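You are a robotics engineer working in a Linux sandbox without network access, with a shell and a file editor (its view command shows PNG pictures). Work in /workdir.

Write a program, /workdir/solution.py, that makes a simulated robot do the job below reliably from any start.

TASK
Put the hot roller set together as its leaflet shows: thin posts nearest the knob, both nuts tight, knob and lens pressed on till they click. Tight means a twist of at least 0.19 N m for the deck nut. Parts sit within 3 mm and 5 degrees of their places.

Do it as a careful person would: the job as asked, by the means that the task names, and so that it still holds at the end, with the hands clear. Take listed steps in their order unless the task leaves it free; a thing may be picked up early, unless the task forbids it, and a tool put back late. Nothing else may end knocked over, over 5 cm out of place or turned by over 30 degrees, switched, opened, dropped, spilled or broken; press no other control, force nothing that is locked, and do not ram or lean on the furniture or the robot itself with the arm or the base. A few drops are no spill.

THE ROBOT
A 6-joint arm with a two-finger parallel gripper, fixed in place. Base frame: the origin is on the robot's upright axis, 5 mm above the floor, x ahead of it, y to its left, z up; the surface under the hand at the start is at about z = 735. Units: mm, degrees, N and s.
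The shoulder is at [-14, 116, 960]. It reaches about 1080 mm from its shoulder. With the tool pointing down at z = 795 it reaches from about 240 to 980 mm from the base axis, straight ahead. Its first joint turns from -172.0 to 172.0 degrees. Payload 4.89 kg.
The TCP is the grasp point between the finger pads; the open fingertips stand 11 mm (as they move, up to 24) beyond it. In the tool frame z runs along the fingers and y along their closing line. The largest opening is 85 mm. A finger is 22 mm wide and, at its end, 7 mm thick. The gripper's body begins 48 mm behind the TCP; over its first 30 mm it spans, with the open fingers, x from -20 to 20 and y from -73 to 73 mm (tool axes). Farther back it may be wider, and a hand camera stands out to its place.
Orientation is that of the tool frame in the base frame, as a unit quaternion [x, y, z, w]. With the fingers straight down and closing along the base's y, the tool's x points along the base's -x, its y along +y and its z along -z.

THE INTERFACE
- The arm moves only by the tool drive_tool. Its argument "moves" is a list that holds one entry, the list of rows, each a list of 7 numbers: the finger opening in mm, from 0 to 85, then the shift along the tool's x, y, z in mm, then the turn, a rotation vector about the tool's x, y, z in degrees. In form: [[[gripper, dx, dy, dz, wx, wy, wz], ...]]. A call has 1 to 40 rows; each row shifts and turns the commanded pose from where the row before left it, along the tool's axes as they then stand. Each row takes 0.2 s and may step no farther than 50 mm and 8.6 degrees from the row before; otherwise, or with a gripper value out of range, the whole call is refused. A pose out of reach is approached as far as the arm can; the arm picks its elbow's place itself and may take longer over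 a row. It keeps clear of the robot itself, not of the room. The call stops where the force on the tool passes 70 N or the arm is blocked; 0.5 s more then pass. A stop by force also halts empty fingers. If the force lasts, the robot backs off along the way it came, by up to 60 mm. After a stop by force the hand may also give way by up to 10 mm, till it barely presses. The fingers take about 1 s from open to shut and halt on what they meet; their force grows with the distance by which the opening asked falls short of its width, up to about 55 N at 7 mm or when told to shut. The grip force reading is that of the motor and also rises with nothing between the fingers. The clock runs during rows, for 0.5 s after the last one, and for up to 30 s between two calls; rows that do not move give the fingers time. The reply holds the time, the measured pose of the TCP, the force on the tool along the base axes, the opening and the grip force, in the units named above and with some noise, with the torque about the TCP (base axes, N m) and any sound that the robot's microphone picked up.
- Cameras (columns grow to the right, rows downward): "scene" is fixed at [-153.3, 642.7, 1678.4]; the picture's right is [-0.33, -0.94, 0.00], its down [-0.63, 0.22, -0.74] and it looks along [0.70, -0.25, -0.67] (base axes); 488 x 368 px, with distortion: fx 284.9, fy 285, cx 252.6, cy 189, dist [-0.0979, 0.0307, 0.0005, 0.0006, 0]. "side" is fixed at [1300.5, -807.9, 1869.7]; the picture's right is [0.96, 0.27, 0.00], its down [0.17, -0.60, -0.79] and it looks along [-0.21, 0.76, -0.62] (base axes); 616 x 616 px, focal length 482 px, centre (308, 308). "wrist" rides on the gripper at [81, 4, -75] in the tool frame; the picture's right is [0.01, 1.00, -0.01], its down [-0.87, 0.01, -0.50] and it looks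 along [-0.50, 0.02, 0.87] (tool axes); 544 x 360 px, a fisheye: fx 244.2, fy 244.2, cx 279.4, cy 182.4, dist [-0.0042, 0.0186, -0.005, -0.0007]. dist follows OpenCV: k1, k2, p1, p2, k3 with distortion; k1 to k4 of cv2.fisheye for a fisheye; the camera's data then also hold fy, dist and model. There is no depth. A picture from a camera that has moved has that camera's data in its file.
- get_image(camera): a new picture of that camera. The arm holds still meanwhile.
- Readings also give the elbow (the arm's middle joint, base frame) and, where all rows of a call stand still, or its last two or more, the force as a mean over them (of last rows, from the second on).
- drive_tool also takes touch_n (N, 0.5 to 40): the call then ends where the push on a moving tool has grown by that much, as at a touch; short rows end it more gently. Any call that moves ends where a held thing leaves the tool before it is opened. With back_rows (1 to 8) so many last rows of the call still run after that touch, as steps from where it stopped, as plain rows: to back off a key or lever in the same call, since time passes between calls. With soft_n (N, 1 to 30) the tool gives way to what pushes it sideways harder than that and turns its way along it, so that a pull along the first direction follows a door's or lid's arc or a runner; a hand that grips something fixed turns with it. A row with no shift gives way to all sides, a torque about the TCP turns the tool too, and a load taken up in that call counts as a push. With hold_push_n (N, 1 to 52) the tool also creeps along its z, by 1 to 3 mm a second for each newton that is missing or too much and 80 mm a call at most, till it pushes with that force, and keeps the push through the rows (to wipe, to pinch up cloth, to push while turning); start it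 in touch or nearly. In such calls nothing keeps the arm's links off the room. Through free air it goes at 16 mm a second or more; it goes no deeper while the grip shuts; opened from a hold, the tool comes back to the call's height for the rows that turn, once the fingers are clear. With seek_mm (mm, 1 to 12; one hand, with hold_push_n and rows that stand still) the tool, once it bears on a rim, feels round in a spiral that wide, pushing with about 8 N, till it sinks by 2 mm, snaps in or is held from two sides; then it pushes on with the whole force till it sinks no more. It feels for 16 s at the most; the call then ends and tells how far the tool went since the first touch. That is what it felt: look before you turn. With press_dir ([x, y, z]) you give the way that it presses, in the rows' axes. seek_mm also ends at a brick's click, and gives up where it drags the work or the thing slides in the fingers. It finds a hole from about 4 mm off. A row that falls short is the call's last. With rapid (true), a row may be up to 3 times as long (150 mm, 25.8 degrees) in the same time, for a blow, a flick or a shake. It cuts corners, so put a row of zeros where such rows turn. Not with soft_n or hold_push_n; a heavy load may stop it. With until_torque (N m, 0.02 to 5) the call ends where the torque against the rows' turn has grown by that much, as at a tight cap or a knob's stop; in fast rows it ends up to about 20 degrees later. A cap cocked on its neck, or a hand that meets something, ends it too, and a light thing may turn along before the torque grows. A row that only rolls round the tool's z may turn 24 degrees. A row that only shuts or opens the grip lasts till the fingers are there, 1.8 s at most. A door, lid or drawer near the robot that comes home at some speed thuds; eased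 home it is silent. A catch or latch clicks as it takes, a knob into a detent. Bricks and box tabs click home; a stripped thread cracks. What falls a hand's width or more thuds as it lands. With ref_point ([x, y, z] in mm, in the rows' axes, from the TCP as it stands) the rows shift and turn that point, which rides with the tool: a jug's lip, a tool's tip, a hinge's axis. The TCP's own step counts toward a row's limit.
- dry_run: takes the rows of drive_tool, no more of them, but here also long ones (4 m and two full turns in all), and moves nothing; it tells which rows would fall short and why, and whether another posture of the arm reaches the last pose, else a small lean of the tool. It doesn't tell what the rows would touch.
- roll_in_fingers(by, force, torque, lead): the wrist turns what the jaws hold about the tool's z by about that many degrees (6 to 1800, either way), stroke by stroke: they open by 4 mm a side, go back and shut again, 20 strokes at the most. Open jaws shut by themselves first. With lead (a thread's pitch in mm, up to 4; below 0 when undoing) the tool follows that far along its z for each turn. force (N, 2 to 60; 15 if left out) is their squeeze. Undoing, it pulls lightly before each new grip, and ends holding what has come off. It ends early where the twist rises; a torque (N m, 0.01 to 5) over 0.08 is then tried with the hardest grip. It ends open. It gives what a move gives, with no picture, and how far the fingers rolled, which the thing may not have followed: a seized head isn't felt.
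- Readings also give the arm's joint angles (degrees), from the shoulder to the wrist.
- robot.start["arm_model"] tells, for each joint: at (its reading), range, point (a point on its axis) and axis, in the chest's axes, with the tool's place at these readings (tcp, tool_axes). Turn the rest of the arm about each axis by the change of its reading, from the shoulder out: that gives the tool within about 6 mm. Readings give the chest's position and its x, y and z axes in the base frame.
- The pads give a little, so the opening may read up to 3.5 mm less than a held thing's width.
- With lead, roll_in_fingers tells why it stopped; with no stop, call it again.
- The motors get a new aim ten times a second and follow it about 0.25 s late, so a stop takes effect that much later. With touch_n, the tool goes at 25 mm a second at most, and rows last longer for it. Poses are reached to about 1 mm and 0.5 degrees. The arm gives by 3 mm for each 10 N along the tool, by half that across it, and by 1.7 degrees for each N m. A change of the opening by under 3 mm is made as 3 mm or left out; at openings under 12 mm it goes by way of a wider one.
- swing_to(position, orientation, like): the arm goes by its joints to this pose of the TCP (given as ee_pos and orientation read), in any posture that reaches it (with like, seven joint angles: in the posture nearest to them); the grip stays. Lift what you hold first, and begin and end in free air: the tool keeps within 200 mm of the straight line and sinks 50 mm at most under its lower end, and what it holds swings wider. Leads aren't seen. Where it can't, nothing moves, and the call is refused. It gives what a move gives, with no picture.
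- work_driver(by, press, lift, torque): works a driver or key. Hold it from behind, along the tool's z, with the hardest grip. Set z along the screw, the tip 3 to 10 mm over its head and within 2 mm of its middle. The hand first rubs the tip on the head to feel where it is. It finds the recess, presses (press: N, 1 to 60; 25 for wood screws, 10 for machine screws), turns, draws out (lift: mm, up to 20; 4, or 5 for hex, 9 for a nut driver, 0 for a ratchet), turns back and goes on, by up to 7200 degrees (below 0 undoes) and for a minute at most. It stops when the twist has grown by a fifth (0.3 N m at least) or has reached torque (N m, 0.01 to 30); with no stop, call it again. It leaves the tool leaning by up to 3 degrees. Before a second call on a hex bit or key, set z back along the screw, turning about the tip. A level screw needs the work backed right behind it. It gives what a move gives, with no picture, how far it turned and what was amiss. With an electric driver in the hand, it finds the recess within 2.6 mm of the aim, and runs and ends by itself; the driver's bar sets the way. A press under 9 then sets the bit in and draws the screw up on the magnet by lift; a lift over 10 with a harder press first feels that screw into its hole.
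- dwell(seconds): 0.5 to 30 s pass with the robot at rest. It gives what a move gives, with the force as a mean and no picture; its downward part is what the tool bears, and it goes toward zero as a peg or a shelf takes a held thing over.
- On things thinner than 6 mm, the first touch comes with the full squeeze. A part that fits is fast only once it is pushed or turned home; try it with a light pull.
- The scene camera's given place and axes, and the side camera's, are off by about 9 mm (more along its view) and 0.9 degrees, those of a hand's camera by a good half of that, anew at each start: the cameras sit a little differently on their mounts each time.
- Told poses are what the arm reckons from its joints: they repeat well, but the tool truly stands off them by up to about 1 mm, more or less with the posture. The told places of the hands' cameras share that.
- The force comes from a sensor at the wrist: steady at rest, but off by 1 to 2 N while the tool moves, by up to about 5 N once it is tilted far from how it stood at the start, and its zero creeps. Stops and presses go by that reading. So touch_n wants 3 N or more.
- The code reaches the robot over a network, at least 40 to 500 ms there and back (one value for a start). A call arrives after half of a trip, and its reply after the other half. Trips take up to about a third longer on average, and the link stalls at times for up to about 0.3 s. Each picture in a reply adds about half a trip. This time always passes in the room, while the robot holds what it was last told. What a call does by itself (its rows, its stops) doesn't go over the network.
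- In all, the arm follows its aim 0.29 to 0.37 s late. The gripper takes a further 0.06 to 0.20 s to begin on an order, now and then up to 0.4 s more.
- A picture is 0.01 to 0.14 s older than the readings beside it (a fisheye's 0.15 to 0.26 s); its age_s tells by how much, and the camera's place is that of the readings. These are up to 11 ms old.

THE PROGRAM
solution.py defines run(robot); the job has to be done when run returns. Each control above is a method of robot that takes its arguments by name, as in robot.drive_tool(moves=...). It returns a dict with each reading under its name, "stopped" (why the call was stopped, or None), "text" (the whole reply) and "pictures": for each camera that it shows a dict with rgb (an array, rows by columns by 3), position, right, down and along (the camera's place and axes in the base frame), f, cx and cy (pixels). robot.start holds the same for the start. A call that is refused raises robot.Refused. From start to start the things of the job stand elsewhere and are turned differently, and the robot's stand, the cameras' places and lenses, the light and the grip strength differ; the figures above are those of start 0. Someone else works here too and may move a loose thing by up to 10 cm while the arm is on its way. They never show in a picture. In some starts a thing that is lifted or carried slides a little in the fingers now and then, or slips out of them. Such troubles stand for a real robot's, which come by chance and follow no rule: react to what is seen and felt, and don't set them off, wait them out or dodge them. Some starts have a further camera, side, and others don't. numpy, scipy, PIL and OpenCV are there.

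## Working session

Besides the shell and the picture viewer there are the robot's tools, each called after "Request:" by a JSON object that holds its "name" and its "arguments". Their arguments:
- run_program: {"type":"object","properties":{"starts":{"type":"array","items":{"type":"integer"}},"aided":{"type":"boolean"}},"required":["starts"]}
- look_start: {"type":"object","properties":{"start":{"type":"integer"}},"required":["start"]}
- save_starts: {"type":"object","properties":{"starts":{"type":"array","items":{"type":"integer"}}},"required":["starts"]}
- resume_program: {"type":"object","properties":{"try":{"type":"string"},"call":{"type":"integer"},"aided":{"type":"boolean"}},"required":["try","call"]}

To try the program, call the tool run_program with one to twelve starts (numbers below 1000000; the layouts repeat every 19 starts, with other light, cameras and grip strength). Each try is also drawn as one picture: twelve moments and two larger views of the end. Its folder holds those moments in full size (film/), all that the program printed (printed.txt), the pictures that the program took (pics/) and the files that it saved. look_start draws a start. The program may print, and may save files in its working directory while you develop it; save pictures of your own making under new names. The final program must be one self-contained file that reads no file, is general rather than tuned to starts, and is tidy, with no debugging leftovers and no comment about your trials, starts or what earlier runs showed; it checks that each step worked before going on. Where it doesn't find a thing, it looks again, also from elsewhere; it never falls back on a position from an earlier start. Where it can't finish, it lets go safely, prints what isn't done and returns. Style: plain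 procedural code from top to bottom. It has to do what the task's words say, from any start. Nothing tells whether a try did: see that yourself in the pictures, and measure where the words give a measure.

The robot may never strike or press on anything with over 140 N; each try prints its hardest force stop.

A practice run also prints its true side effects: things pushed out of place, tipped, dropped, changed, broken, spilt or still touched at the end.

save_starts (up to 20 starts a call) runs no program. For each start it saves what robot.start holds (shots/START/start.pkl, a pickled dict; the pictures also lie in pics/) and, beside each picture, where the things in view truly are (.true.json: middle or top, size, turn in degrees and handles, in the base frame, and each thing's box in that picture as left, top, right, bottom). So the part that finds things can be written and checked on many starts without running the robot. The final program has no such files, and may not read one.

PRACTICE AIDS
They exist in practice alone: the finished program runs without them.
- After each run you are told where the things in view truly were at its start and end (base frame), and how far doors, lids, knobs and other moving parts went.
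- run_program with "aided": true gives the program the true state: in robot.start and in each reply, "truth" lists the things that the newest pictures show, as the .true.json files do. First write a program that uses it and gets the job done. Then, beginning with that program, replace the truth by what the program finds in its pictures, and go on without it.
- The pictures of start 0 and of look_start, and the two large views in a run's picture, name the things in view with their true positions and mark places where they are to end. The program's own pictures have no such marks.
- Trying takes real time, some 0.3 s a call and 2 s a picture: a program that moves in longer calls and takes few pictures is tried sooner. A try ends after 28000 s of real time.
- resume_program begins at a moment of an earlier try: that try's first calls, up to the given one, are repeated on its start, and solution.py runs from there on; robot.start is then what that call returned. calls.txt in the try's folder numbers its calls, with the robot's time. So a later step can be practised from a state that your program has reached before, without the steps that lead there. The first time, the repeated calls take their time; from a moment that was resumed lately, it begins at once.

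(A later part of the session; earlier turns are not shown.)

```bash
cd /workdir && cat src/20_vision.py src/25_find.py
```

```text
def picture(data, on_hand):
    """A camera's reply as the vision code wants it; "free" masks out the rim and the fingers."""
    fisheye = data.get("model") == "fisheye"
    axes = Rotation.from_matrix(np.array([data["right"], data["down"], data["along"]]).T).as_matrix()
    pic = dict(told=pose(data["position"], axes),
               dist=data.get("dist", np.zeros(4)), fisheye=fisheye, fx=data["f"], fy=data.get("fy", data["f"]),
               cx=data["cx"] - 0.5, cy=data["cy"] - 0.5, rgb=np.array(data["rgb"], np.uint8))
    height, width = pic["rgb"].shape[:2]
    free = np.ones((height, width), np.uint8)
    if fisheye:
        lit = (cv2.blur(pic["rgb"].max(-1), (5, 5)) > 22).astype(np.uint8)
        rows, columns = np.mgrid[:height, :width]
        radius = np.hypot(columns - pic["cx"], rows - pic["cy"])
        free[radius > radius[lit > 0].max(initial=0) - 8] = 0
    if on_hand:
        S.setdefault("mount", inv(S["tool"]) @ pic["told"])
        pic["tool"] = pic["told"] @ inv(S["mount"])
        for block in finger_blocks(S["opening"]):
            corners = np.round(project(pic, apply(pic["tool"], block))).astype(np.int32)
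            cv2.fillConvexPoly(free, cv2.convexHull(corners), 0)
        free[int(project(pic, apply(pic["tool"], (38, 0, -64)))[1]):] = 0
    margin = 5 if S.get("calibrated") else 21
    free = cv2.erode(free, np.ones((margin, margin), np.uint8), borderValue=0)
    pic["free"] = free.astype(np.float32)
    return pic


# ------------------------------------------------------------------ colour

def ramp(x, zero, one):
    return np.clip((x - zero) / (one - zero), 0, 1).astype(np.float32)


def tones(rgb):
    """Brightness, green against magenta, and red against blue."""
    r, g, b = np.moveaxis(rgb * S["balance"], -1, 0)
    return np.stack([(r + g + b) / 3, g - (r + b) / 2, 0.866 * (r - b)], -1).astype(np.float32)


def learn_colours(pics):
    """White balance from the paper and cream things in view, and the table's own colour."""
    pixels = np.vstack([cv2.blur(pic["rgb"], (3, 3))[pic["free"] > 0][::7] for pic in pics]).astype(float)
    S["balance"] = np.ones(3)
    t = tones(pixels)
    pale = pixels[(np.abs(t[:, 1]) < 0.09 * t[:, 0]) & (np.abs(t[:, 2]) < 0.3 * t[:, 0]) & (pixels.max(1) < 250)]
    if len(pale) > 100:
        white = np.median(pale[pale.sum(1) >= np.percentile(pale.sum(1), 85)], 0) / [1.04, 1.0, 0.96]
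        S["balance"] = white.mean() / white
    t = tones(pixels)
    chroma = t[:, 1:] / (t[:, :1] + 8)
    green = (chroma[:, 0] > 0.1) & (np.abs(chroma[:, 1]) < 0.35) & (t[:, 0] > 35)
    S["cloth"] = np.median(chroma[green], 0) if green.sum() > 100 else np.array([0.22, -0.09])


def colour_map(pic, colour):
    """How well each pixel fits a named colour, from 0 to 1."""
    maps = pic.setdefault("maps", {})
    if not maps:
        t = tones(pic["rgb"])
        soft = cv2.GaussianBlur(t, (0, 0), 0.8)
        chroma = soft[..., 1:] / (soft[..., :1] + 8)
        strength = np.linalg.norm(chroma, axis=-1)
        hue = np.degrees(np.arctan2(chroma[..., 0], chroma[..., 1])) + 30
        cloth = S["cloth"]
        along = chroma @ cloth / (cloth @ cloth)
        aside = np.abs(chroma @ (cloth[::-1] * [1, -1])) / (cloth @ cloth)
        green = ramp(along, 0.35, 0.65) * ramp(aside, 1.0, 0.6)
        small = cv2.resize(np.dstack([green * t[..., 0], green]), None, fx=1 / 8, fy=1 / 8,
                           interpolation=cv2.INTER_AREA)
        spread = cv2.GaussianBlur(small, (0, 0), 5) + 0.02 * small.mean((0, 1)) + [1e-3, 1e-5]
        bright = t[..., 0] / cv2.resize(spread[..., 0] / spread[..., 1], t.shape[1::-1])
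        plain = ramp(along, 0.6, 0.3) * ramp(strength, 0.42, 0.27)
        tint = lambda middle, half, least: (ramp(np.abs(wrap(hue - middle)), half + 10, half)
                                            * ramp(strength, 0.6 * least, least))
        maps.update(green=green, other=1 - green, bare=ramp(along, 0.6, 0.8) * ramp(aside, 0.6, 0.4),
                    plain=plain * ramp(chroma[..., 0], -0.2, -0.1),
                    light=plain * ramp(bright, 1.05, 1.3),
                    grey=ramp(along, 0.6, 0.3) * ramp(strength, 0.26, 0.16) * ramp(bright, 1.25, 0.95),
                    purple=tint(290, 28, 0.22), red=tint(2, 16, 0.9), pink=tint(330, 18, 0.5),
                    yellow=tint(48, 16, 0.7), blue=tint(210, 22, 0.45))
    return maps[colour]


def floor_grid(centre, reach, step):
    line = np.arange(-reach, reach + step / 2, step)
    x, y = np.meshgrid(centre[0] + line, centre[1] + line)
    return np.stack([x, y, np.full_like(x, S["table"])], -1)


def colour_at(pics, colour, points):
    """A colour's mean over the pictures at points in space; near and steep views count most."""
    total, weight = 0.0, 0.0
    for pic in pics:
        ray = camera_pose(pic)[:3, 3] - points
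        uv = project(pic, points)
        w = sample(pic["free"], uv) * (ray[..., 2] / (ray * ray).sum(-1) * 300) ** 2
        total, weight = total + w * sample(colour_map(pic, colour), uv), weight + w
    return total / (weight + 1e-9)


def patch_kernel(form, outer, inner, yaw, step):
    half = int(np.linalg.norm(outer) * S["scale"] / step) + 1
    line = (np.arange(6 * half + 3) - 3 * half - 1) * step / 3 / S["scale"]
    x, y = np.meshgrid(line, line)
    if form == "rod":
        inside = (np.hypot(x, y) <= outer) & (np.hypot(x, y) >= inner)
    else:
        c, s, _ = heading(yaw)
        u, v = np.abs(c * x + s * y), np.abs(c * y - s * x)
        inside = (u <= outer[0]) & (v <= outer[1]) & ((u >= inner[0]) | (v >= inner[1]))
    kernel = cv2.resize(inside.astype(np.float32), (2 * half + 1,) * 2, interpolation=cv2.INTER_AREA)
    return kernel / kernel.sum()


def peaks(score, radius, least, count):
    """Indices of the highest local maxima."""
    score, found = score.copy(), []
    while len(found) < count and score.max() > least:
        row, column = np.unravel_index(score.argmax(), score.shape)
        found.append((row, column))
        cv2.circle(score, (int(column), int(row)), int(radius), 0, -1)
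    return found


def propose(kind, pics, centre, reach, count, layers=None):
    """Rough poses, best first, at which the colours look like an upright part of this kind."""
    step = 5.0 if kind in ("case", "deck") else 2.0
    layers = {} if layers is None else layers
    grid = floor_grid(centre, reach, step)
    best, best_yaw = np.zeros(grid.shape[:2], np.float32), np.zeros(grid.shape[:2])
    for yaw in np.arange(0, 180, 5) if PATCHES[kind][0][3] == "box" else [0]:
        score = 1.0
        for colour, wanted, height, form, outer, inner in PATCHES[kind]:
            if (colour, height, step) not in layers:
                layer = colour_at(pics, colour, grid + UP * height * S["scale"])
                layers[colour, height, step] = layer.astype(np.float32)
            share = cv2.filter2D(layers[colour, height, step], -1, patch_kernel(form, outer, inner, yaw, step))
            score = score * (share if wanted else 1 - share)
        best_yaw[score > best] = yaw
        best = np.maximum(best, score)
    spacing = 30 if kind in HEATERS else 20 if step < 3 else 100
    return [(flat_pose(*grid[at], best_yaw[at]), best[at]) for at in peaks(best, spacing / step, 0.12, count)]


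# ---------------------------------------------------------------- outlines

def sized(T):
    return T @ np.diag([S["scale"]] * 3 + [1.0])


def rim_points(solid):
    """Points round a solid, seen from above, with their outward normals."""
    form, x, y, half_x, half_y = solid[:5]
    if form == "box":
        spread = lambda half: half * ((np.arange(half // 2) + 0.5) / max(half // 2, 1) * 2 - 1)
        return np.array([(x + u, y + k * half_y, 0, k) for k in (-1, 1) for u in spread(half_x)]
                        + [(x + k * half_x, y + v, k, 0) for k in (-1, 1) for v in spread(half_y)])
    angle = np.linspace(0, 2 * np.pi, int(12 + 1.5 * half_x), endpoint=False)
    normal = np.c_[np.cos(angle), np.sin(angle)]
    return np.c_[(x, y) + half_x * normal, normal if form == "rod" else -normal]


def hidden(kind, points, eye, grow=-0.25):
    """Which points, in a part's own frame, its solids hide from the eye."""
    ray = eye - points
    ray[np.abs(ray) < 1e-9] = 1e-9
    blocked = np.zeros(len(points), bool)
    for form, x, y, half_x, half_y, bottom, top, _ in SOLIDS[kind]:
        if form == "hole":
            continue
        offset = points - (x, y, (bottom + top) / 2)
        half = np.array([half_x, half_y, (top - bottom) / 2]) + grow
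        a, b = (-half - offset) / ray, (half - offset) / ray
        enter, leave = np.minimum(a, b).max(1), np.maximum(a, b).min(1)
        if form == "rod":
            square = (ray[:, :2] ** 2).sum(1)
            middle = -(offset[:, :2] * ray[:, :2]).sum(1) / square
            spread = np.sqrt(np.maximum(middle ** 2 - ((offset[:, :2] ** 2).sum(1) - half[0] ** 2) / square, 0))
            enter, leave = np.maximum(enter, middle - spread), np.minimum(leave, middle + spread)
        blocked |= (enter < leave) & (leave > 0) & (enter < 1)
    return blocked


def outline(kind, T, pic, screens=()):
    """A part's edge points that a picture shows, with their pixels and pixel normals."""
    camera = camera_pose(pic)[:3, 3]
    eye = apply(inv(sized(T)), camera)
    found = []
    for solid in SOLIDS[kind]:
        form, x, y, radius, _, bottom, top, edges = solid
        if not edges:
            continue
        rim = rim_points(solid)
        wall = ((eye[:2] - rim[:, :2]) * rim[:, 2:]).sum(1) > 0
        for height, face, flag in ((bottom, eye[2] < bottom, "b"), (top, eye[2] > top, "t")):
            keep = rim[(wall ^ face) & (flag in edges) | wall & face & ("c" in edges)]
            zero = np.zeros(len(keep))
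            found.append(np.c_[keep[:, :2], zero + height, -keep[:, 3], keep[:, 2], zero])
        if "v" in edges:
            towards = eye[:2] - (x, y)
            for side in (-1, 1):
                angle = bearing(towards) + side * np.degrees(np.arccos(min(1, radius / np.linalg.norm(towards))))
                found.append([(*((x, y, z) + radius * heading(angle)), 0, 0, 1) for z in np.arange(bottom + 1, top, 2)])
    found = np.vstack(found)
    points = found[:, :3]
    world = apply(sized(T), points)
    uv = project(pic, world)
    tangent = project(pic, apply(sized(T), points + 0.1 * found[:, 3:])) - uv
    seen = (sample(pic["free"], uv) > 0.99) & ~hidden(kind, points, eye)
    if kind == "case":
        seen &= (points[:, 2] < 31) | (points[:, 2] > 32) | (np.abs(points[:, :2]) > (124, 95)).any(1)
    for other, place in screens:
        local = inv(sized(place))
        seen &= ~hidden(other, apply(local, world), apply(local, camera), 1.0)
    return points[seen], uv[seen], unit(tangent[seen][:, ::-1] * [1, -1])


def edge_image(pic, kind):
    """The case is told by its colour alone, as its gloss and shadows make false edges."""
    if kind == "case outline":
        return 100 * colour_map(pic, "purple")[..., None].repeat(2, -1)
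    weights = (0.12, 1.5, 0.5) if kind in ("case", "lid") else (0.7, 1.5, 0.8)
    if weights not in pic:
        pic[weights] = cv2.GaussianBlur(tones(pic["rgb"]) * np.float32(weights), (0, 0), 0.6)
    return pic[weights]


def find_edges(image, uv, normal, span):
    """For each pixel, the offset along its normal to the clearest edge, and whether there is one."""
    offsets = np.arange(-span - 0.5, span + 0.51, 0.25)
    along = normal[:, None, ::-1] * [1, -1]
    line = uv[:, None] + normal[:, None] * np.arange(-span - 1.25, span + 1.26, 0.25)[:, None]
    profile = sum(sample(image, line + k * along) for k in (-1, 0, 1)) / 3
    slope = np.linalg.norm(profile[:, 6:] + profile[:, 5:-1] - profile[:, 1:-5] - profile[:, :-6], axis=-1)
    crest = np.zeros(slope.shape, bool)
    crest[:, 1:-1] = (slope[:, 1:-1] >= slope[:, :-2]) & (slope[:, 1:-1] > slope[:, 2:])
    best = (crest * slope / (1 + (offsets / (span + 0.5)) ** 2)).argmax(1)
    return offsets[best], (best > 0) & (slope[np.arange(len(uv)), best] > 6)


def edge_match(kind, poses, pics, screens=()):
    """For nearby poses of a part: how well the pictures' edges run along its outline, up to 1."""
    total, count = np.zeros(len(poses)), 0
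    stack = np.array([sized(T) for T in poses])
    for pic in pics:
        points, _, normal = outline(kind, poses[len(poses) // 2], pic, screens)
        thin = max(1, len(points) * len(poses) // 150000)
        points, normal = points[::thin], normal[::thin]
        uv = project(pic, np.einsum("kij,nj->kni", stack[:, :3, :3], points) + stack[:, None, :3, 3])
        image = edge_image(pic, kind)
        across, along = (np.linalg.norm(sample(image, uv + d) - sample(image, uv - d), axis=-1)
                         for d in (1.2 * normal, 1.2 * normal[:, ::-1] * [1, -1]))
        total += ((across - along) / (across + along + 6)).sum(1)
        count += len(points)
    return total / max(count, 12)


def solve(residual, sigma, start, spread):
    """Robust least squares, with each unknown tied to zero by its sigma."""
    x, free = start.copy(), np.flatnonzero(sigma)
    for _ in range(3):
        r = residual(x)
        J = np.stack([(residual(x + 0.01 * np.eye(len(x))[i]) - r) / 0.01 for i in free], 1)
        w = 0.5 / (1 + (r / spread) ** 2)
        H = J.T @ (J * w[:, None]) + np.diag(1 / sigma[free] ** 2)
        x[free] -= np.linalg.solve(H, J.T @ (w * r) + x[free] / sigma[free] ** 2)
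    return x


def fit(kind, T, pics, sigma, about=None, screens=(), spans=(3, 2, 1.5, 1)):
    """Fits a part's outline to the pictures; gives its pose and the share of edge points that agree.

    sigma tells how far the part may shift and turn in the frame "about". Seven more
    values free the size of the set (in percent) and the hand camera's mounting as well.
    """
    about = T if about is None else about
    sigma = np.r_[sigma, np.zeros(13 - len(sigma))]
    scale, mount_error = S["scale"], S["mount_error"]

    def placed(x):
        S["scale"], S["mount_error"] = scale * (1 + x[6] / 100), mount_error @ twist(x[7:])
        return about @ twist(x) @ inv(about) @ T

    def residual(x):
        M = sized(placed(x))
        return np.concatenate([((project(pic, apply(M, p)) - uv) * n).sum(1) for pic, p, uv, n in matches])

    x = np.zeros(13)
    for span in spans:
        matches, count = [], 0
        for pic in pics:
            points, uv, normal = outline(kind, placed(x), pic, screens)
            offset, good = find_edges(edge_image(pic, kind), uv, normal, span)
            matches.append((pic, points[good], (uv + normal * offset[:, None])[good], normal[good]))
            count += len(points)
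        x = solve(residual, sigma, x, 0.2 + span / 3)
    agreement = (np.abs(residual(x)) < 0.8).sum() / max(count, 12)
    return placed(x), agreement


def is_round(kind):
    return SOLIDS[kind][0][0] == "rod"


def on_table(kind):
    """The freedom of a part that stands on the table."""
    return (8, 8, 0, 0, 0, 0 if is_round(kind) else 5)


def best_views(pics, T, count):
    """The pictures that show a place largest."""
    def merit(pic):
        ring = T[:3, 3] + [15 * heading(a) + 30 * UP for a in range(0, 360, 60)]
        ray = camera_pose(pic)[:3, 3] - T[:3, 3]
        return sample(pic["free"], project(pic, ring)).mean() * ray[2] / (ray @ ray)
    return [pic for pic in sorted(pics, key=merit, reverse=True)[:count] if merit(pic) > 0] or pics[:1]


def snap(kind, T, pics, reach, step, yaws=(0,), screens=()):
    """The pose on a grid round T whose outline matches best."""
    line = np.arange(-reach, reach + step / 2, step)
    best = (-9.0, T)
    for yaw in yaws:
        turned = T @ flat_pose(0, 0, 0, yaw)
        poses = [shifted(turned, (x, y, 0)) for x in line for y in line]
        score = edge_match(kind, poses, pics, screens)
        if score.max() > best[0]:
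            best = (score.max(), poses[score.argmax()])
    return best[1]


# ----------------------------------------------------------- finding parts

def sharpen(kind, T, pics):
    """From a rough pose to the exact one; gives the part's kind, its pose and how sure that is."""
    pics = best_views(pics, T, 3)
    if kind == "lid":
        T = snap(kind, T, pics, 4, 2, np.arange(0, 90, 2))
    elif is_round(kind):
        T = snap(kind, T, pics, 3, 1)
    else:
        T = snap("medium heater" if kind in HEATERS else kind, T, pics, 6, 1.5, np.arange(-4.5, 5, 1.5))
    choices = [(kind, T)]
    if kind in HEATERS:
        choices = [(other, T) for other in HEATERS]
    elif kind == "deck":
        choices.append((kind, T @ flat_pose(0, 0, 0, 180)))
    results = []
    for other, guess in choices:
        exact, agreement = fit(other, guess, pics, on_table(other))
        results.append((other, exact, (agreement + edge_match(other, [exact], pics)[0]) / 2))
    return max(results, key=lambda result: result[2])


def body_colour(kind, T, pics):
    """Whether a roller's body has the colour of its size rather than that of another."""
    axis = apply(sized(T), [(0, 0, z) for z in range(6, 52, 5)])
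    shares = {name: colour_at(pics, colour, axis).mean() for name, (_, _, colour) in ROLLERS.items()}
    return shares[kind] >= 0.3 * max(shares.values()) - 0.03


def detect(kind, pics, centre, reach, count, layers=None):
    """Upright loose parts of a kind (for a heater: of any heater) as (kind, pose, sureness), best first."""
    found = []
    for T, score in propose(kind, pics, centre, reach, 4 * count + 8, layers):
        if not taken_ground(T[:3, 3]) and len(found) < count:
            which, exact, sure = sharpen(kind, T, pics)
            if kind not in ROLLERS or body_colour(kind, exact, pics):
                found.append((which, exact, sure * min(1.0, 0.5 + score)))
    return sorted((f for f in found if f[2] > 0.33), key=lambda f: -f[2])


def taken_ground(point):
    """Whether a point lies under the case or the leaflet, or off the table."""
    x, y, _ = apply(inv(sized(S["case"])), point)
    return abs(x) < 125 and abs(y + 22) < 118 or leaflet_distance(point) < 0 or table_margin(point) < 0


def rough_case(pics):
    """The middle of the case, to a few centimetres, or None."""
    found = propose("case", pics, S["shoulder"] + (350, 0, 0), 900, 1)
    return found[0][0] if found and found[0][1] > 0.25 else None


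def calibrate(middle, pics):
    """Fits the case, the size of the set, the table's height and the hand camera's mounting together.

    The outline comes first, as it can't be mistaken; the ledge may then be on any of four sides.
    """
    sigma = (20, 20, 15, 0, 0, 8, 6, 6, 6, 10, 0.7, 0.7, 0.7)
    results = []
    for quarter in (0, 90):
        S.update(scale=1.0, mount_error=np.eye(4))
        outer, _ = fit("case outline", middle @ flat_pose(0, 0, 0, quarter), pics, sigma, spans=(25, 18, 12, 8, 5, 3))
        begin = {key: S[key] for key in ("scale", "mount_error")}
        for half in (0, 180):
            S.update(begin)
            T = outer @ flat_pose(0, 0, 0, half) @ flat_pose(0, 22 * S["scale"], 0)
            T, agreement = fit("case", T, pics, sigma, spans=(4, 3, 3, 2, 1.5, 1))
            results.append((agreement, dict(case=T, table=T[2, 3], scale=S["scale"], mount_error=S["mount_error"])))
    log("sides", [round(r[0], 2) for r in results])  #D
    agreement, best = max(results, key=lambda result: result[0])
    S.update(best)
    return agreement


def find_leaflet(pics):
    """The easel near the case, which the hand has to keep clear of: its foot's pose and its size, or None."""
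    slope = pose(axes=turn((1, 0, 0), LEAFLET_SLOPE))
    paper = [(x, y, 0) for x in np.linspace(-185, 185, 9) for y in (15, 70, 150, 250)]
    around = [(x, -22, 0) for x in np.linspace(-185, 185, 12)] + [(x, y, 0) for x in (-240, 240) for y in (20, 70, 150)]
    points = apply(slope, paper + around)
    grid = floor_grid(S["case"][:3, 3], 450, 15).reshape(-1, 3)
    ahead = bearing(S["case"][:3, 3] - S["shoulder"])
    grid = grid[(grid - S["case"][:3, 3]) @ heading(ahead) > 0]
    best = (0.0, None)
    for yaw in ahead - 90 + np.arange(-48, 49, 6):
        light = colour_at(pics, "light", grid[:, None] + points @ turn(UP, yaw).T)
        score = light[:, :len(paper)].mean(1) - light[:, len(paper):].mean(1)
        if score.max() > best[0]:
            best = (score.max(), flat_pose(*grid[score.argmax()], yaw))
    if best[0] < 0.3:
        return None
    scale, S["scale"] = S["scale"], 1.0
    T, _ = fit("leaflet", best[1] @ slope, pics, (20, 20, 0, 0, 0, 8, 5), about=best[1], spans=(12, 9, 7, 5, 3, 2))
    size, S["scale"] = S["scale"], scale
    return T @ inv(slope), size


def leaflet_distance(points):
    """Distance of points from the easel, which is shaped like a tent."""
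    foot, size = S["leaflet"]
    x, y, z = np.moveaxis(apply(inv(foot), points), -1, 0)
    run, rise, _ = heading(LEAFLET_SLOPE)
    ridge = 294 * size * run
    return np.max([np.abs(x) - 207 * size, (np.abs(y - ridge) - ridge) * rise + z * run, z - 294 * size * rise], 0)


def solid_distance(kind, T, points):
    """Distance of points from a part; below zero inside it."""
    local = apply(inv(sized(T)), points)
    nearest = np.full(local.shape[:-1], 999.0)
    for form, x, y, half_x, half_y, bottom, top, _ in SOLIDS[kind]:
        if form != "hole":
            u, v, w = np.moveaxis(np.abs(local - (x, y, (bottom + top) / 2)), -1, 0)
            excess = [u - half_x, v - half_y] if form == "box" else [np.hypot(u, v) - half_x]
            excess = np.array(excess + [w - (top - bottom) / 2])
            nearest = np.minimum(nearest, np.linalg.norm(np.maximum(excess, 0), axis=0) + np.minimum(excess.max(0), 0))
    return nearest * S["scale"]


def map_table(pics):
    """Finds the table's outline; gives the highest points that things on it can reach up to."""
    grid = floor_grid(S["case"][:3, 3], 900, 6)
    green = cv2.morphologyEx((colour_at(pics, "green", grid) > 0.6).astype(np.uint8), cv2.MORPH_OPEN, np.ones((3, 3)))
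    _, labels, stats, _ = cv2.connectedComponentsWithStats(green)
    top = labels == 1 + stats[1:, cv2.CC_STAT_AREA].argmax()
    S["outline"] = cv2.minAreaRect(grid[top][:, :2].astype(np.float32))
    spots = grid[table_margin(grid) > 0]
    heights = np.zeros(len(spots))
    for height in np.arange(8, 280, 8):
        rising = np.flatnonzero(heights == height - 8)
        clear, views = 0.0, 0.0
        for pic in pics:
            uv = project(pic, spots[rising] + UP * height)
            seen = sample(pic["free"], uv)
            clear, views = clear + seen * sample(colour_map(pic, "bare"), uv), views + seen
        heights[rising[(clear < 0.8) & (views > 1.5)]] = height
    return (spots + UP * heights[:, None])[heights > 0]


def table_margin(points):
    """How far points lie inside the table's edge."""
    centre, size, yaw = S["outline"]
    return (np.array(size) / 2 - np.abs(apply(inv(flat_pose(*centre, 0, yaw)), points)[..., :2])).min(-1)


def overlap(kind, T, part):
    """Whether a part of this kind at T would stand where a known part is."""
    middle = lambda P: P[:3, 3] + 5 * P[:3, 2]
    return min(solid_distance(kind, T, middle(part["pose"])), solid_distance(part["kind"], part["pose"], middle(T))) < 4


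def missing(kind):
    return COUNTS[kind] - sum(part["kind"] == kind for part in S["parts"])


def take_stock(pics, centre, reach):
    """Adds the missing parts that the pictures show to the list of parts."""
    found, layers = [], {}
    for kind in {"medium heater" if kind in HEATERS else kind for kind in COUNTS if missing(kind)}:
        found += detect(kind, pics, centre, reach, 6 if kind in HEATERS else COUNTS[kind] + 3, layers)
    for kind, T, sure in sorted(found, key=lambda f: -f[2]):
        if missing(kind) and sure > (0.33 if kind == "lid" else 0.44) and not any(overlap(kind, T, p) for p in S["parts"]):
            S["parts"].append(dict(kind=kind, pose=T, seat=None))
            log("stock", kind, T[:2, 3], round(yaw_of(T), 1), round(sure, 2), off(kind, T))  #D
```

```bash
cd /workdir && cat src/30_arm.py src/35_motion.py src/40_survey.py
```

```text
# ------------------------------------------------------------ arm and hand

def read_arm_model(model):
    """Link lengths and joint limits from the robot's own description."""
    point, axis = np.array(model["point"]), np.array(model["axis"])
    across = axis[1]
    level = lambda v: np.linalg.norm(v - (v @ across) * across)
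    wrist = point[6] + ((point[5] - point[6]) @ axis[6]) * axis[6]
    S["links"] = (level(point[3] - point[1]), level(point[4] - point[3]), (wrist - point[0]) @ across,
                  level(wrist - point[4]), np.linalg.norm(model["tcp"] - wrist))
    S["shoulder"] = point[0] + S["robot"].start["chest position"]
    S["limits"] = np.delete(np.array(model["range"]), 2, 0) + [3, -3]
    S["limits"][2, 0] = 12
    S["limits"][4] = 25, 155


def solve_arm(T):
    """Joint angles for tool poses, and the places of the elbow and the wrist's joints."""
    upper, fore, side, link, reach = S["links"]
    x, z = T[..., :3, 0], T[..., :3, 2]
    wrist = T[..., :3, 3] - reach * z - S["shoulder"]
    radius = np.maximum(np.hypot(wrist[..., 0], wrist[..., 1]), side + 1)
    swing = np.arctan2(wrist[..., 1], wrist[..., 0]) - np.arcsin(side / radius)
    out = np.stack([np.cos(swing), np.sin(swing), 0 * swing], -1)
    left = np.cross(UP, out)
    ahead = unit(np.cross(z, left))
    dot = lambda a, b: (a * b).sum(-1)
    far, high = dot(wrist - link * ahead, out), (wrist - link * ahead)[..., 2]
    elbow = np.arccos(np.clip((far ** 2 + high ** 2 - upper ** 2 - fore ** 2) / (2 * upper * fore), -1, 1))
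    lift = np.arctan2(far, high) - np.arctan2(fore * np.sin(elbow), upper + fore * np.cos(elbow))
    pitch = lift + elbow + np.arctan2(ahead[..., 2], dot(ahead, out))
    roll = np.arctan2(dot(x, np.cross(ahead, z)), -dot(x, ahead))
    angles = np.degrees(np.stack([swing, lift, elbow, pitch, np.arccos(dot(z, left)), roll], -1))
    knee = upper * (np.sin(lift)[..., None] * out + np.cos(lift)[..., None] * UP)
    places = np.stack([knee, wrist - link * ahead - side * left, wrist - link * ahead, wrist], -2)
    return angles, places + S["shoulder"]


def reachable(T):
    angles, places = solve_arm(T)
    inside = ((angles >= S["limits"][:, 0]) & (angles <= S["limits"][:, 1])).all(-1)
    return inside & (np.linalg.norm((places[..., 1, :] - S["shoulder"])[..., :2], axis=-1) > 150)


def tip_depth(opening):
    """How far the fingertips stand beyond the TCP; they swing forward as they shut."""
    return np.sqrt(57.5 ** 2 - (opening / 2 - 5.7) ** 2) - 33.0


def hand_balls(opening):
    """Balls (x, y, z, radius) in the tool frame that fill the gripper and its camera."""
    half, tip = opening / 2, tip_depth(opening)
    finger = [(x, half + 3.7, tip - h, 3.9) for x in (-7.3, 0, 7.3) for h in (3.9, 9, 15, 22, 29, 35)]
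    finger += [(x, half + y, tip - h, 5.0) for x in (-3, 3)
               for y, h in ((8.5, 13), (10, 19), (13, 25), (17, 31), (21, 37))]
    finger += [(x, half + 8, tip - 45, 7.5) for x in (-12, 0, 12)]
    for t in np.linspace(0, 1, 4):
        finger += [(x, (half + 24) * (1 - t) + 59 * t, (tip - 50) * (1 - t) - 75 * t, 9.0) for x in (-6, 6)]
    finger += [(x, 0.5 * half + 14, -56, 10.0) for x in (-10, 10)] + [(0, 38, -85, 18.0)]
    body = [(0, 0, z, 43.0) for z in (-108, -135, -160, -185, -210)]
    body += [(-47, y, z, 19.0) for y in (-20, 0, 20) for z in (-92, -108)]
    eye = S["mount"][:3, 3]
    body += [(eye[0] + 7, eye[1] + y, eye[2] - 14, 20.0) for y in (-12, 12)] + [(55, 0, -108, 14.0)]
    finger = np.array(finger)
    return np.vstack([finger, finger * [1, -1, 1, 1], body])


def finger_blocks(opening):
    """Corners of blocks in the tool frame that hide the view of the hand camera."""
    half, tip = opening / 2, tip_depth(opening)
    spans = ((11.5, -0.3, 7.5, 0.5, 38), (8.5, 0, 14.5, 8, 45), (20.5, 0, 15, 37, 70), (15, 0, 34, 42, 70),
             (15, 20, 62 - half / 2, 55, 85))
    return [np.array([(x, side * (half + y), tip - h) for x in (-wide, wide) for y in (y0, y1) for h in (h0, h1)])
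            for wide, y0, y1, h0, h1 in spans for side in (-1, 1)]


# ------------------------------------------------------------------ moving

def note(reply):
    """Keeps the readings of a reply."""
    S["tool"] = pose(reply["ee_pos"], Rotation.from_quat(reply["orientation"]).as_matrix())
    S["opening"] = reply["opening"]
    S["force"] = np.array(reply.get("mean force", reply["contact_force"]))
    return reply


def drive(path, **options):
    """Drives the tool through poses, one row each, and gives the last reply."""
    rows = [[round(float(v), 4) for v in (S["grip"], *untwist(inv(A) @ B))] for A, B in zip([S["tool"], *path], path)]
    for first in range(0, len(rows), 40):
        reply = note(S["robot"].drive_tool(moves=[rows[first:first + 40]], **options))
        if reply["stopped"]:
            break
    return reply


def set_grip(opening):
    S["grip"] = float(np.clip(opening, 0, 85))
    return drive([S["tool"]] * 3)


def look():
    """A picture from the hand camera."""
    return picture(S["robot"].get_image(camera="wrist")["pictures"]["wrist"], True)


def line(A, B, pace=1.0):
    """Rows from A to B that begin and end gently; the hand turns the way round that the wrist allows."""
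    change = B[:3, :3] @ A[:3, :3].T
    short = np.degrees(np.arctan2(change[1, 0] - change[0, 1], change[0, 0] + change[1, 1]))
    paths = []
    for spin in (short, short - np.copysign(360, short)):
        rest = Rotation.from_matrix(A[:3, :3].T @ turn(UP, -spin) @ B[:3, :3]).as_rotvec()
        length = max(np.linalg.norm(B[:3, 3] - A[:3, 3]) / 48, (abs(spin) + np.degrees(np.linalg.norm(rest))) / 8.4)
        steps = np.array([0.25])
        while steps.sum() * pace < length:
            count = np.arange(len(steps) + 1)
            steps = np.minimum(0.25 + 0.4 * np.minimum(count, count[::-1]), 1)
        paths.append([pose(A[:3, 3] + t * (B[:3, 3] - A[:3, 3]),
                           turn(UP, t * spin) @ A[:3, :3] @ Rotation.from_rotvec(t * rest).as_matrix())
                      for t in np.cumsum(steps) / steps.sum()])
        roll = solve_arm(np.array([A] + paths[-1]))[0][:, 5]
        if np.abs(np.diff(roll)).max() < 180:
            return paths[-1]
    return paths[0]


def part_balls(kind, in_hand):
    """Small balls in the tool frame along the edges of a held part."""
    points = [(x, y, z) for solid in SOLIDS[kind] if solid[0] != "hole"
              for x, y in rim_points(solid)[::3, :2] for z in solid[5:7]]
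    return np.c_[apply(sized(in_hand), points), np.ones(len(points))]


def clearance(tools, balls, skip=()):
    """For each tool pose, how far balls in the tool frame and the wrist stay from all things."""
    points = np.einsum("kij,nj->kni", tools[:, :3, :3], balls[:, :3]) + tools[:, None, :3, 3]
    room = np.minimum(points[..., 2] - S["table"] + 4, leaflet_distance(points) - 6)
    for part in [dict(kind="case", pose=S["case"])] + S["parts"]:
        if not any(part is other for other in skip):
            size = np.hypot(*SOLIDS[part["kind"]][0][3:5]) + 100
            near = np.linalg.norm(points - part["pose"][:3, 3], axis=-1) < size + balls[:, 3]
            room[near] = np.minimum(room[near], solid_distance(part["kind"], part["pose"], points[near]))
    low = points[..., 2] < S["table"] + 340
    room[low] = np.minimum(room[low], S["clutter"].query(points[low], distance_upper_bound=90)[0] - 6)
    wrist = leaflet_distance(solve_arm(tools)[1][:, 1:]).min(1) - 75
    return np.minimum((room - balls[:, 3]).min(1), wrist)


def moving_balls():
    """The hand with what it holds, and the parts to leave out of a clearance."""
    balls = hand_balls(S["opening"])
    if S["held"] is None:
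        return balls, ()
    return np.vstack([balls, part_balls(S["held"]["kind"], S["in_hand"])]), (S["held"],)


def aloft(T, balls):
    """A tool pose raised until the balls pass over everything but the leaflet."""
    lowest = (apply(T, balls[:, :3])[:, 2] - balls[:, 3]).min()
    return shifted(T, UP * max(0.0, S["table"] + TRAVEL_HEIGHT * S["scale"] - lowest))


def route(goal):
    """A clear path to a pose: straight if that will do, else higher up or nearer to the robot."""
    start = S["tool"]
    if "clutter" not in S:
        return line(start, goal)
    balls, skip = moving_balls()
    wanted = min(20.0, clearance(np.array([start, goal]), balls, skip).min() - 2)

    def drawn_in(T, distance, rise):
        out = (T[:3, 3] - S["shoulder"]) * (1, 1, 0)
        return shifted(aloft(T, balls), UP * rise - unit(out) * min(distance, np.linalg.norm(out) - 430))

    best = (-np.inf, None)
    detours = [(0, 0), (80, 0), (60, 80), (160, 0), (160, 100), (280, 40), (120, 220), (400, 150)]
    for stops in [[]] + [[drawn_in(T, *detour) for T in (start, goal)] for detour in detours]:
        stops = [start] + ([aloft(start, balls), *stops, aloft(goal, balls)] if stops else []) + [goal]
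        path = [T for A, B in zip(stops, stops[1:]) if not np.allclose(A, B) for T in line(A, B)] or [goal]
        fine = np.array([T for A, B in zip([start] + path, path) for T in ((2 * A + B) / 3, (A + 2 * B) / 3, B)])
        room = clearance(fine, balls, skip).min()
        if reachable(np.array(path[1:] + [goal])).all() and room > best[0]:
            best = (room, path)
            if room >= wanted:
                break
    if best[0] < min(wanted, 2.0):
        raise RuntimeError("no clear way for the arm")
    return best[1]


def go(goal):
    """Moves through free air to a pose."""
    for _ in range(3):
        reply = drive(route(goal) + [goal])
        if not reply["stopped"]:
            return
        log("go stopped", reply["text"])  #D
        if S["held"] is not None and not holding():
            return
    raise RuntimeError("the arm is blocked")


def move(goal, pace=1.0, **options):
    """Moves straight to a nearby pose."""
    return drive(line(S["tool"], goal, pace) + [goal], **options)


def rise(height, pace=0.5):
    return move(shifted(S["tool"], UP * height), pace)


def holding():
    return S["opening"] > 0.5 * S["width"] - 1.5


# --------------------------------------------------------------- surveying

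def sweep(ahead, stations):
    """Pictures from high above the table, from (radius, angle) stations round the robot's axis."""
    side = 1 if wrap(bearing(S["tool"][:3, 3] - S["shoulder"]) - ahead) > 0 else -1
    height = S["table"] + 335
    go(shifted(S["tool"], UP * max(0.0, height - S["tool"][2, 3]))) if "clutter" not in S else None
    pics = []
    for radius, angle in stations:
        spot = S["shoulder"] + radius * heading(ahead + side * angle)
        go(pose((*spot[:2], height), hand_axes(ahead + side * angle)))
        pics.append(look())
    return pics


def view_pose(point, yaw, lean, distance):
    """The tool pose from which the hand camera sees a point at that distance, clear of the fingers."""
    axes = hand_axes(yaw, lean)
    return pose(point - axes @ (S["mount"][:3, 3] + distance * unit((-0.3, 0, 0.95))), axes)


def case_bearing(start):
    """In which direction the fixed cameras see the purple case."""
    pics = [picture(data, False) for name, data in start["pictures"].items() if name != "wrist"]
    grid = floor_grid(S["shoulder"], 950, 8) + 25 * UP
    total = 0.0
    for pic in pics:
        r, g, b = np.moveaxis(cv2.GaussianBlur(pic["rgb"].astype(np.float32), (0, 0), 0.8), -1, 0)
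        total = total + sample(ramp((np.minimum(r, b) - g) / (r + g + b + 30), 0.04, 0.08), project(pic, grid))
    score = cv2.blur(total, (27, 27)) * (grid[..., 0] > 0)
    spot = grid.reshape(-1, 3)[score.argmax()] if score.max() > 0.15 else S["tool"][:3, 3]
    return bearing(spot - S["shoulder"])


def survey():
    """Finds the case, the leaflet, the table and the loose parts, and calibrates the hand camera."""
    ahead = case_bearing(S["robot"].start)
    pics = []
    for offset in (0, 50, -50):
        pics += sweep(np.clip(ahead + offset, -100, 100), FIRST_STATIONS)
        learn_colours(pics)
        middle = rough_case(pics)
        if middle is not None:
            break
    else:
        raise RuntimeError("the case was not found")
    calibrate(middle, best_views(pics, middle, 4))
    ahead, close = bearing(middle[:3, 3] - S["shoulder"]), []
    centre = apply(sized(S["case"]), (0, -22, 25)) - 20 * heading(ahead)
    S["leaflet"], S["clutter"] = find_leaflet(pics), cKDTree([(0, 0, 0)])
    for yaw, lean in ((0, 28), (70, -15), (140, 10), (-20, -22), (-95, 15)):
        views = np.array([view_pose(centre, ahead + yaw, lean * share, 215) for share in (1, 0.6, 0.2)])
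        views = views[reachable(views) & (clearance(views, hand_balls(85)) > 25)]
        if len(views):
            go(aloft(views[0], hand_balls(85)))
            close.append(look())
    agreement = calibrate(middle, close + best_views(pics, middle, 3))
    log("calibrated", len(close), agreement, S["scale"], S["table"], untwist(S["mount_error"]), off("case", S["case"]))  #D
    if agreement < 0.45:
        raise RuntimeError("the case could not be measured")
    S["calibrated"] = True
    S["parts"] = []
    map_room(pics + close)


def map_room(pics):
    """Finds the leaflet, the table and the parts; whatever else stands on the table is clutter."""
    S["leaflet"] = find_leaflet(pics)
    if S["leaflet"] is None:
        raise RuntimeError("the leaflet was not found")
    tops = map_table(pics)
    take_stock(pics, S["case"][:3, 3], 680)
    feet = tops * (1, 1, 0) + UP * (S["table"] + 5)
    other = (leaflet_distance(feet) > 25) & (table_margin(feet) > 25) & (tops[:, 2] > S["table"] + 10)
    for part in [dict(kind="case", pose=S["case"])] + S["parts"]:
        other &= solid_distance(part["kind"], part["pose"], feet) > 25
    columns = [(x, y, z) for x, y, top in tops[other] for z in np.arange(top, S["table"], -12)]
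    S["clutter"] = cKDTree(np.array(columns + [(0, 0, 0)]))
```

```bash
cd /workdir && cat src/50_handle.py src/60_steps.py src/90_run.py; cat dev/e1.py
```

```text
# ------------------------------------------------------- picking and placing

def grips(kind):
    """Ways to hold an upright part, as (tool pose in the part's frame, width, spare opening, cost)."""
    if kind == "deck":
        holds = [((x, 0, 15), 56, 8, 14, 0.0) for x in (-27, 27)]
        holds += [((x, y, 15), 4, 8, 14, 6 + abs(x) / 10) for x in (-70, -27, 27, 70) for y in (-26, 26)]
    elif kind in HEATERS:
        holds = [((0, 0, 48), 2 * HEATERS[kind], 16, 14, 0.0)]
    elif kind in ROLLERS:
        holds = [((0, 0, 46), 2 * ROLLERS[kind][0], 12, 12, 0.0)]
    else:
        height, width, depth = {"nut": (11, 27, 5), "lens": (8, 15.6, 5), "knob": (11, 25.6, 7), "lid": (86, 28.4, 10)}[kind]
        holds = [((0, 0, height), width, depth, 12, 0.0)]
    found = []
    for point, width, depth, spare, cost in holds:
        width *= S["scale"]
        for yaw in range(0, 360, 180 if kind == "deck" else 15):
            askew = 4 * abs(heading(yaw)[0]) if kind in HEATERS else 0.0
            for lean in (0, 8, -8, 16, -16, 24, -24, 32, -32, 40, -40):
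                axes = hand_axes(yaw, lean)
                tool = pose(np.array(point) * S["scale"] - axes[:, 2] * (tip_depth(width) - depth), axes)
                found.append((tool, width, spare, cost + askew + abs(lean) / 3 + 3 * (lean != 0)))
    return sorted(found, key=lambda grip: grip[3])


def seat_pose(seat):
    """A place in the case, given as (x, y, z, yaw) at nominal size, in the base frame."""
    return S["case"] @ flat_pose(*np.array(seat[:3]) * S["scale"], seat[3])


def approach_cost(tools, opening, carried, skip):
    """How awkward it is to come straight down to these tool poses; infinite where it can't be done."""
    cost = np.full(len(tools), np.inf)
    tops = np.array([aloft(T, carried) for T in tools])
    able = np.flatnonzero(reachable(tools) & reachable(tops))
    if len(able):
        way = np.concatenate([tools[able] + t * (tops[able] - tools[able]) for t in (0, 0.08, 0.2, 0.4, 0.7, 1)])
        room = clearance(way, hand_balls(opening), skip).reshape(6, -1).min(0)
        roll = np.abs(solve_arm(tools[able])[0][:, 5])
        cost[able] = np.where((room > 0.5) & (roll < 166), 40 / (np.clip(room, 0, 14) + 1) + roll / 90, np.inf)
    return cost


def plan(part, seat):
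    """The best way to take a part to its seat, as (grip, seat turned to suit it), or None."""
    kind = part["kind"]
    turns = np.arange(0, 360, 15 if is_round(kind) else {"deck": 360, "lid": 90}.get(kind, 180))
    seats = [(*seat[:3], yaw) for yaw in turns]
    goals = np.array([seat_pose(seat) for seat in seats])
    best = (np.inf, None)
    for grip in grips(kind):
        tool, width, spare, cost = grip
        if cost + 5.3 >= best[0]:
            break
        if not reachable(part["pose"] @ tool):
            continue
        carried = part_balls(kind, inv(tool))
        cost += approach_cost((part["pose"] @ tool)[None], width + spare, carried, [part])[0]
        if cost + 2.6 < best[0]:
            costs = cost + approach_cost(goals @ tool, width + RELEASE, carried, [part])
            if costs.min() < best[0]:
                best = (costs.min(), (grip, seats[costs.argmin()]))
    log("plan", kind, best[0], best[1] and (untwist(best[1][0][0]), best[1][0][1:], best[1][1]))  #D
    return best[1]


def screens_for(part):
    """The things that may hide a part from the hand camera."""
    return [(other["kind"], other["pose"]) for other in S["parts"]
            if other is not part and gap(other["pose"], S["tool"]) < 300]


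def relocate(part, pics):
    """Measures a standing part anew; tells whether it is still about where it was."""
    kind, screens = part["kind"], screens_for(part)
    T = snap(kind, part["pose"], pics, 4, 1, screens=screens)
    T, agreement = fit(kind, T, pics, on_table(kind), screens=screens)
    sure = (agreement + edge_match(kind, [T], pics, screens)[0]) / 2
    log("relocate", kind, round(sure, 2), untwist(inv(part["pose"]) @ T), off(kind, T))  #D
    if sure < (0.3 if kind == "lid" else 0.45):
        return False
    part["pose"] = T
    return True


def measure_held(pic):
    """Measures how the part sits in the fingers."""
    part = S["held"]
    kind = part["kind"]
    T, agreement = fit(kind, pic["tool"] @ S["in_hand"], [pic], (2, 0.5, 2, 0.3, 3, 2), about=pic["tool"],
                       spans=(5, 3, 2, 1.5, 1))
    sure = (agreement + edge_match(kind, [T], [pic])[0]) / 2
    log("held", kind, round(sure, 2), untwist(inv(pic["tool"]) @ T @ inv(S["in_hand"])), "tilt", round(tilt_of(T), 2), off(kind, T))  #D
    S["in_hand"] = inv(pic["tool"]) @ T
    part["pose"] = T
    return sure


def measure_case(pics):
    """Measures the case anew, and moves the parts that are in it along."""
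    T, agreement = fit("case", S["case"], pics, on_table("case"), screens=screens_for(None))
    log("case", round(agreement, 2), untwist(inv(S["case"]) @ T), off("case", T))  #D
    S["case"] = T
    for part in S["parts"]:
        if part["seat"] is not None:
            part["pose"] = seat_pose(part["seat"])
    return agreement


def pick(part, seat):
    """Takes a part from the table; gives the seat turned to suit the grip."""
    kind = part["kind"]
    (tool, width, spare, _), seat = plan(part, seat)
    S["grip"] = 85.0
    go(aloft(part["pose"] @ tool, hand_balls(width)))
    relocate(part, [look()])
    S["grip"] = min(85.0, width + spare)
    goal = part["pose"] @ tool
    move(shifted(goal, UP * 45))
    move(goal, touch_n=8)
    S["width"] = width
    set_grip(0)
    S["held"], S["in_hand"] = part, inv(S["tool"]) @ part["pose"]
    log("gripped", S["opening"], width, untwist(inv(goal) @ S["tool"]))  #D
    move(aloft(S["tool"], moving_balls()[0]), 0.6)
    measure_held(look())
    return seat


def over(seat, height):
    """The tool pose that holds the part that high over its seat."""
    return shifted(seat_pose(seat), UP * height) @ inv(S["in_hand"])


def standoff(seat):
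    """Where the held part is, seen from its seat."""
    return untwist(inv(seat_pose(seat)) @ S["tool"] @ S["in_hand"])


def let_go(seat):
    part = S["held"]
    set_grip(S["width"] + RELEASE)
    S["held"] = None
    part["seat"], part["pose"] = seat, seat_pose(seat)
    move(aloft(S["tool"], hand_balls(S["opening"])), 0.6)


# ------------------------------------------------------ the steps of the job

def push(force, rows=4, **options):
    """Presses straight down with a force, then eases off again; gives the reply of the press."""
    down = [round(float(v), 3) for v in -UP @ S["tool"][:3, :3]]
    if down[2] < 0.99:
        options["press_dir"] = down
    reply = drive([S["tool"]] * rows, hold_push_n=force, **options)
    drive([shifted(S["tool"], UP * GIVE * max(0.0, S["force"][2] - 1))])
    return reply


def set_in(seat, entry, rest=0.0):
    """Lowers the held part by touch from the height of its entry to where it should come to rest."""
    entry, rest = entry * S["scale"], rest * S["scale"]
    go(aloft(over(seat, 0), moving_balls()[0]))
    pic = look()
    measure_held(pic)
    measure_case([pic])
    for attempt in range(4):
        move(over(seat, entry + 9), 0.6)
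        pic = look()
        measure_held(pic)
        measure_case([pic])
        move(over(seat, entry + 3))
        move(over(seat, rest - 4), 0.08, touch_n=4)
        log("touch", standoff(seat))  #D
        if standoff(seat)[2] > rest + 1.2:
            push(7)
            log("pushed", standoff(seat))  #D
        if standoff(seat)[2] > rest + 1.8:
            push(8, seek_mm=3)
            log("sought", standoff(seat))  #D
        if standoff(seat)[2] < rest + 1.8:
            return True
    return False


def spin(angle, step, **options):
    """Rolls the hand clockwise about its own axis, once the fingers have moved."""
    count = int(np.ceil(abs(angle) / step))
    return drive([S["tool"] @ flat_pose(0, 0, 0, angle * i / count) for i in range(count + 1)], **options)


def tighten(part, seat):
    """Runs the held nut down its stud stroke by stroke and tightens it; gives the twist it took."""
    def around(yaw, height):
        above = 6 * S["scale"] + tip_depth(S["width"]) + max(height, 0)
        return pose(seat_pose(seat)[:3, 3] + UP * above, hand_axes(yaw))

    yaws = yaw_of(S["tool"]) + 180 + solve_arm(S["tool"])[0][5] + np.arange(-165, 166, 5)
    room = clearance(np.array([around(yaw, 0) for yaw in yaws]), hand_balls(S["width"] + 6), [part])
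    arcs = [(min(room[a:b + 1].min(), 2.5) * 45 + yaws[b] - yaws[a] - abs(wrap(yaws[b] - 250 - yaw_of(S["tool"]))) / 5, a, b)
            for a in range(len(yaws)) for b in range(a + 6, min(a + 31, len(yaws)))]
    _, last, first = max(arcs)
    stroke, height = yaws[first] - yaws[last], standoff(seat)[2]
    log("arc", stroke, room[last:first + 1].min(), wrap(yaws[first] - 180 - yaw_of(S["tool"])))  #D
    for _ in range(int(2900 / stroke)):
        S["grip"] = S["width"] + 6
        spin(solve_arm(around(yaws[first], height))[0][5] - solve_arm(S["tool"])[0][5] + 0.01, 22)
        free = move(around(yaws[first], height))["moment"][2]
        S["grip"] = S["width"] - 4
        reply = spin(stroke, 14 if height > 1.3 else 7, until_torque=0.12)
        height -= THREAD_LEAD * stroke / 360
        if reply["stopped"]:
            torque = set_grip(0)["moment"][2] - free
            for _ in range(12):
                if torque >= TIGHT:
                    log("tight", torque, height)  #D
                    return torque
                torque = drive([S["tool"] @ flat_pose(0, 0, 0, 2.5)] * 2)["moment"][2] - free
                log("torque", torque)  #D
    return 0.0


def press_on(seat):
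    """Presses the held cap onto its pin, harder each time, till it clicks."""
    for force in (15, 27, 39, 52):
        reply = push(force, 8)
        log("press", force, standoff(seat))  #D
        if "click" in reply["text"]:
            return True
    return False


def begin(robot):
    S.clear()
    S.update(robot=robot, mount_error=np.eye(4), scale=1.0, table=ROUGH_TABLE_Z, parts=[], held=None, grip=85.0)
    note(robot.start)
    read_arm_model(robot.start["arm_model"])
    picture(robot.start["pictures"]["wrist"], True)


def run(robot):
    begin(robot)
    survey()
def get(kind): return [p for p in S['parts'] if p['kind']==kind and p['seat'] is None][0]
def check(part):
    set_grip(85); pic=look(); measure_case([pic])
    T,a=fit(part['kind'],part['pose'],[pic],(2,2,3,3,3,2),screens=screens_for(part)+[('case',S['case'])],spans=(5,3,2,1.5,1))
    log('CHECK',part['kind'],a,untwist(inv(part['pose'])@T),off(part['kind'],part['pose']))
def run(robot):
    begin(robot); survey(); checkpoint('survey')
    steps=[(k,(0,y,FLOOR,0),4,0) for k,y in zip(HEATERS,ROW)]+[('deck',(0,0,LEDGE,0),50,0)]+[('nut',(x,0,DECK_TOP,0),18,6.4) for x in(-STUD_X,STUD_X)]
    steps+=[(k,(x,y,DECK_TOP,0),46,0) for k,y in list(zip(ROLLERS,ROW))[::-1] for x in ROW]+[('lens',(*LAMP,28.5,0),10,4),('knob',(*SHAFT,28.5,0),10,4),('lid',(0,0,DECK_TOP,0),58,0)]
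    for i,(kind,seat,h,rest) in enumerate(steps):
        part=get(kind); seat=pick(part,seat)
        log('SET',kind,set_in(seat,h,rest))
        if kind=='nut': log('TIGHTEN',tighten(part,seat))
        if kind in('lens','knob'): log('PRESS',press_on(seat)); measure_held(look()); log(standoff(seat))
        let_go(seat); check(part)
```

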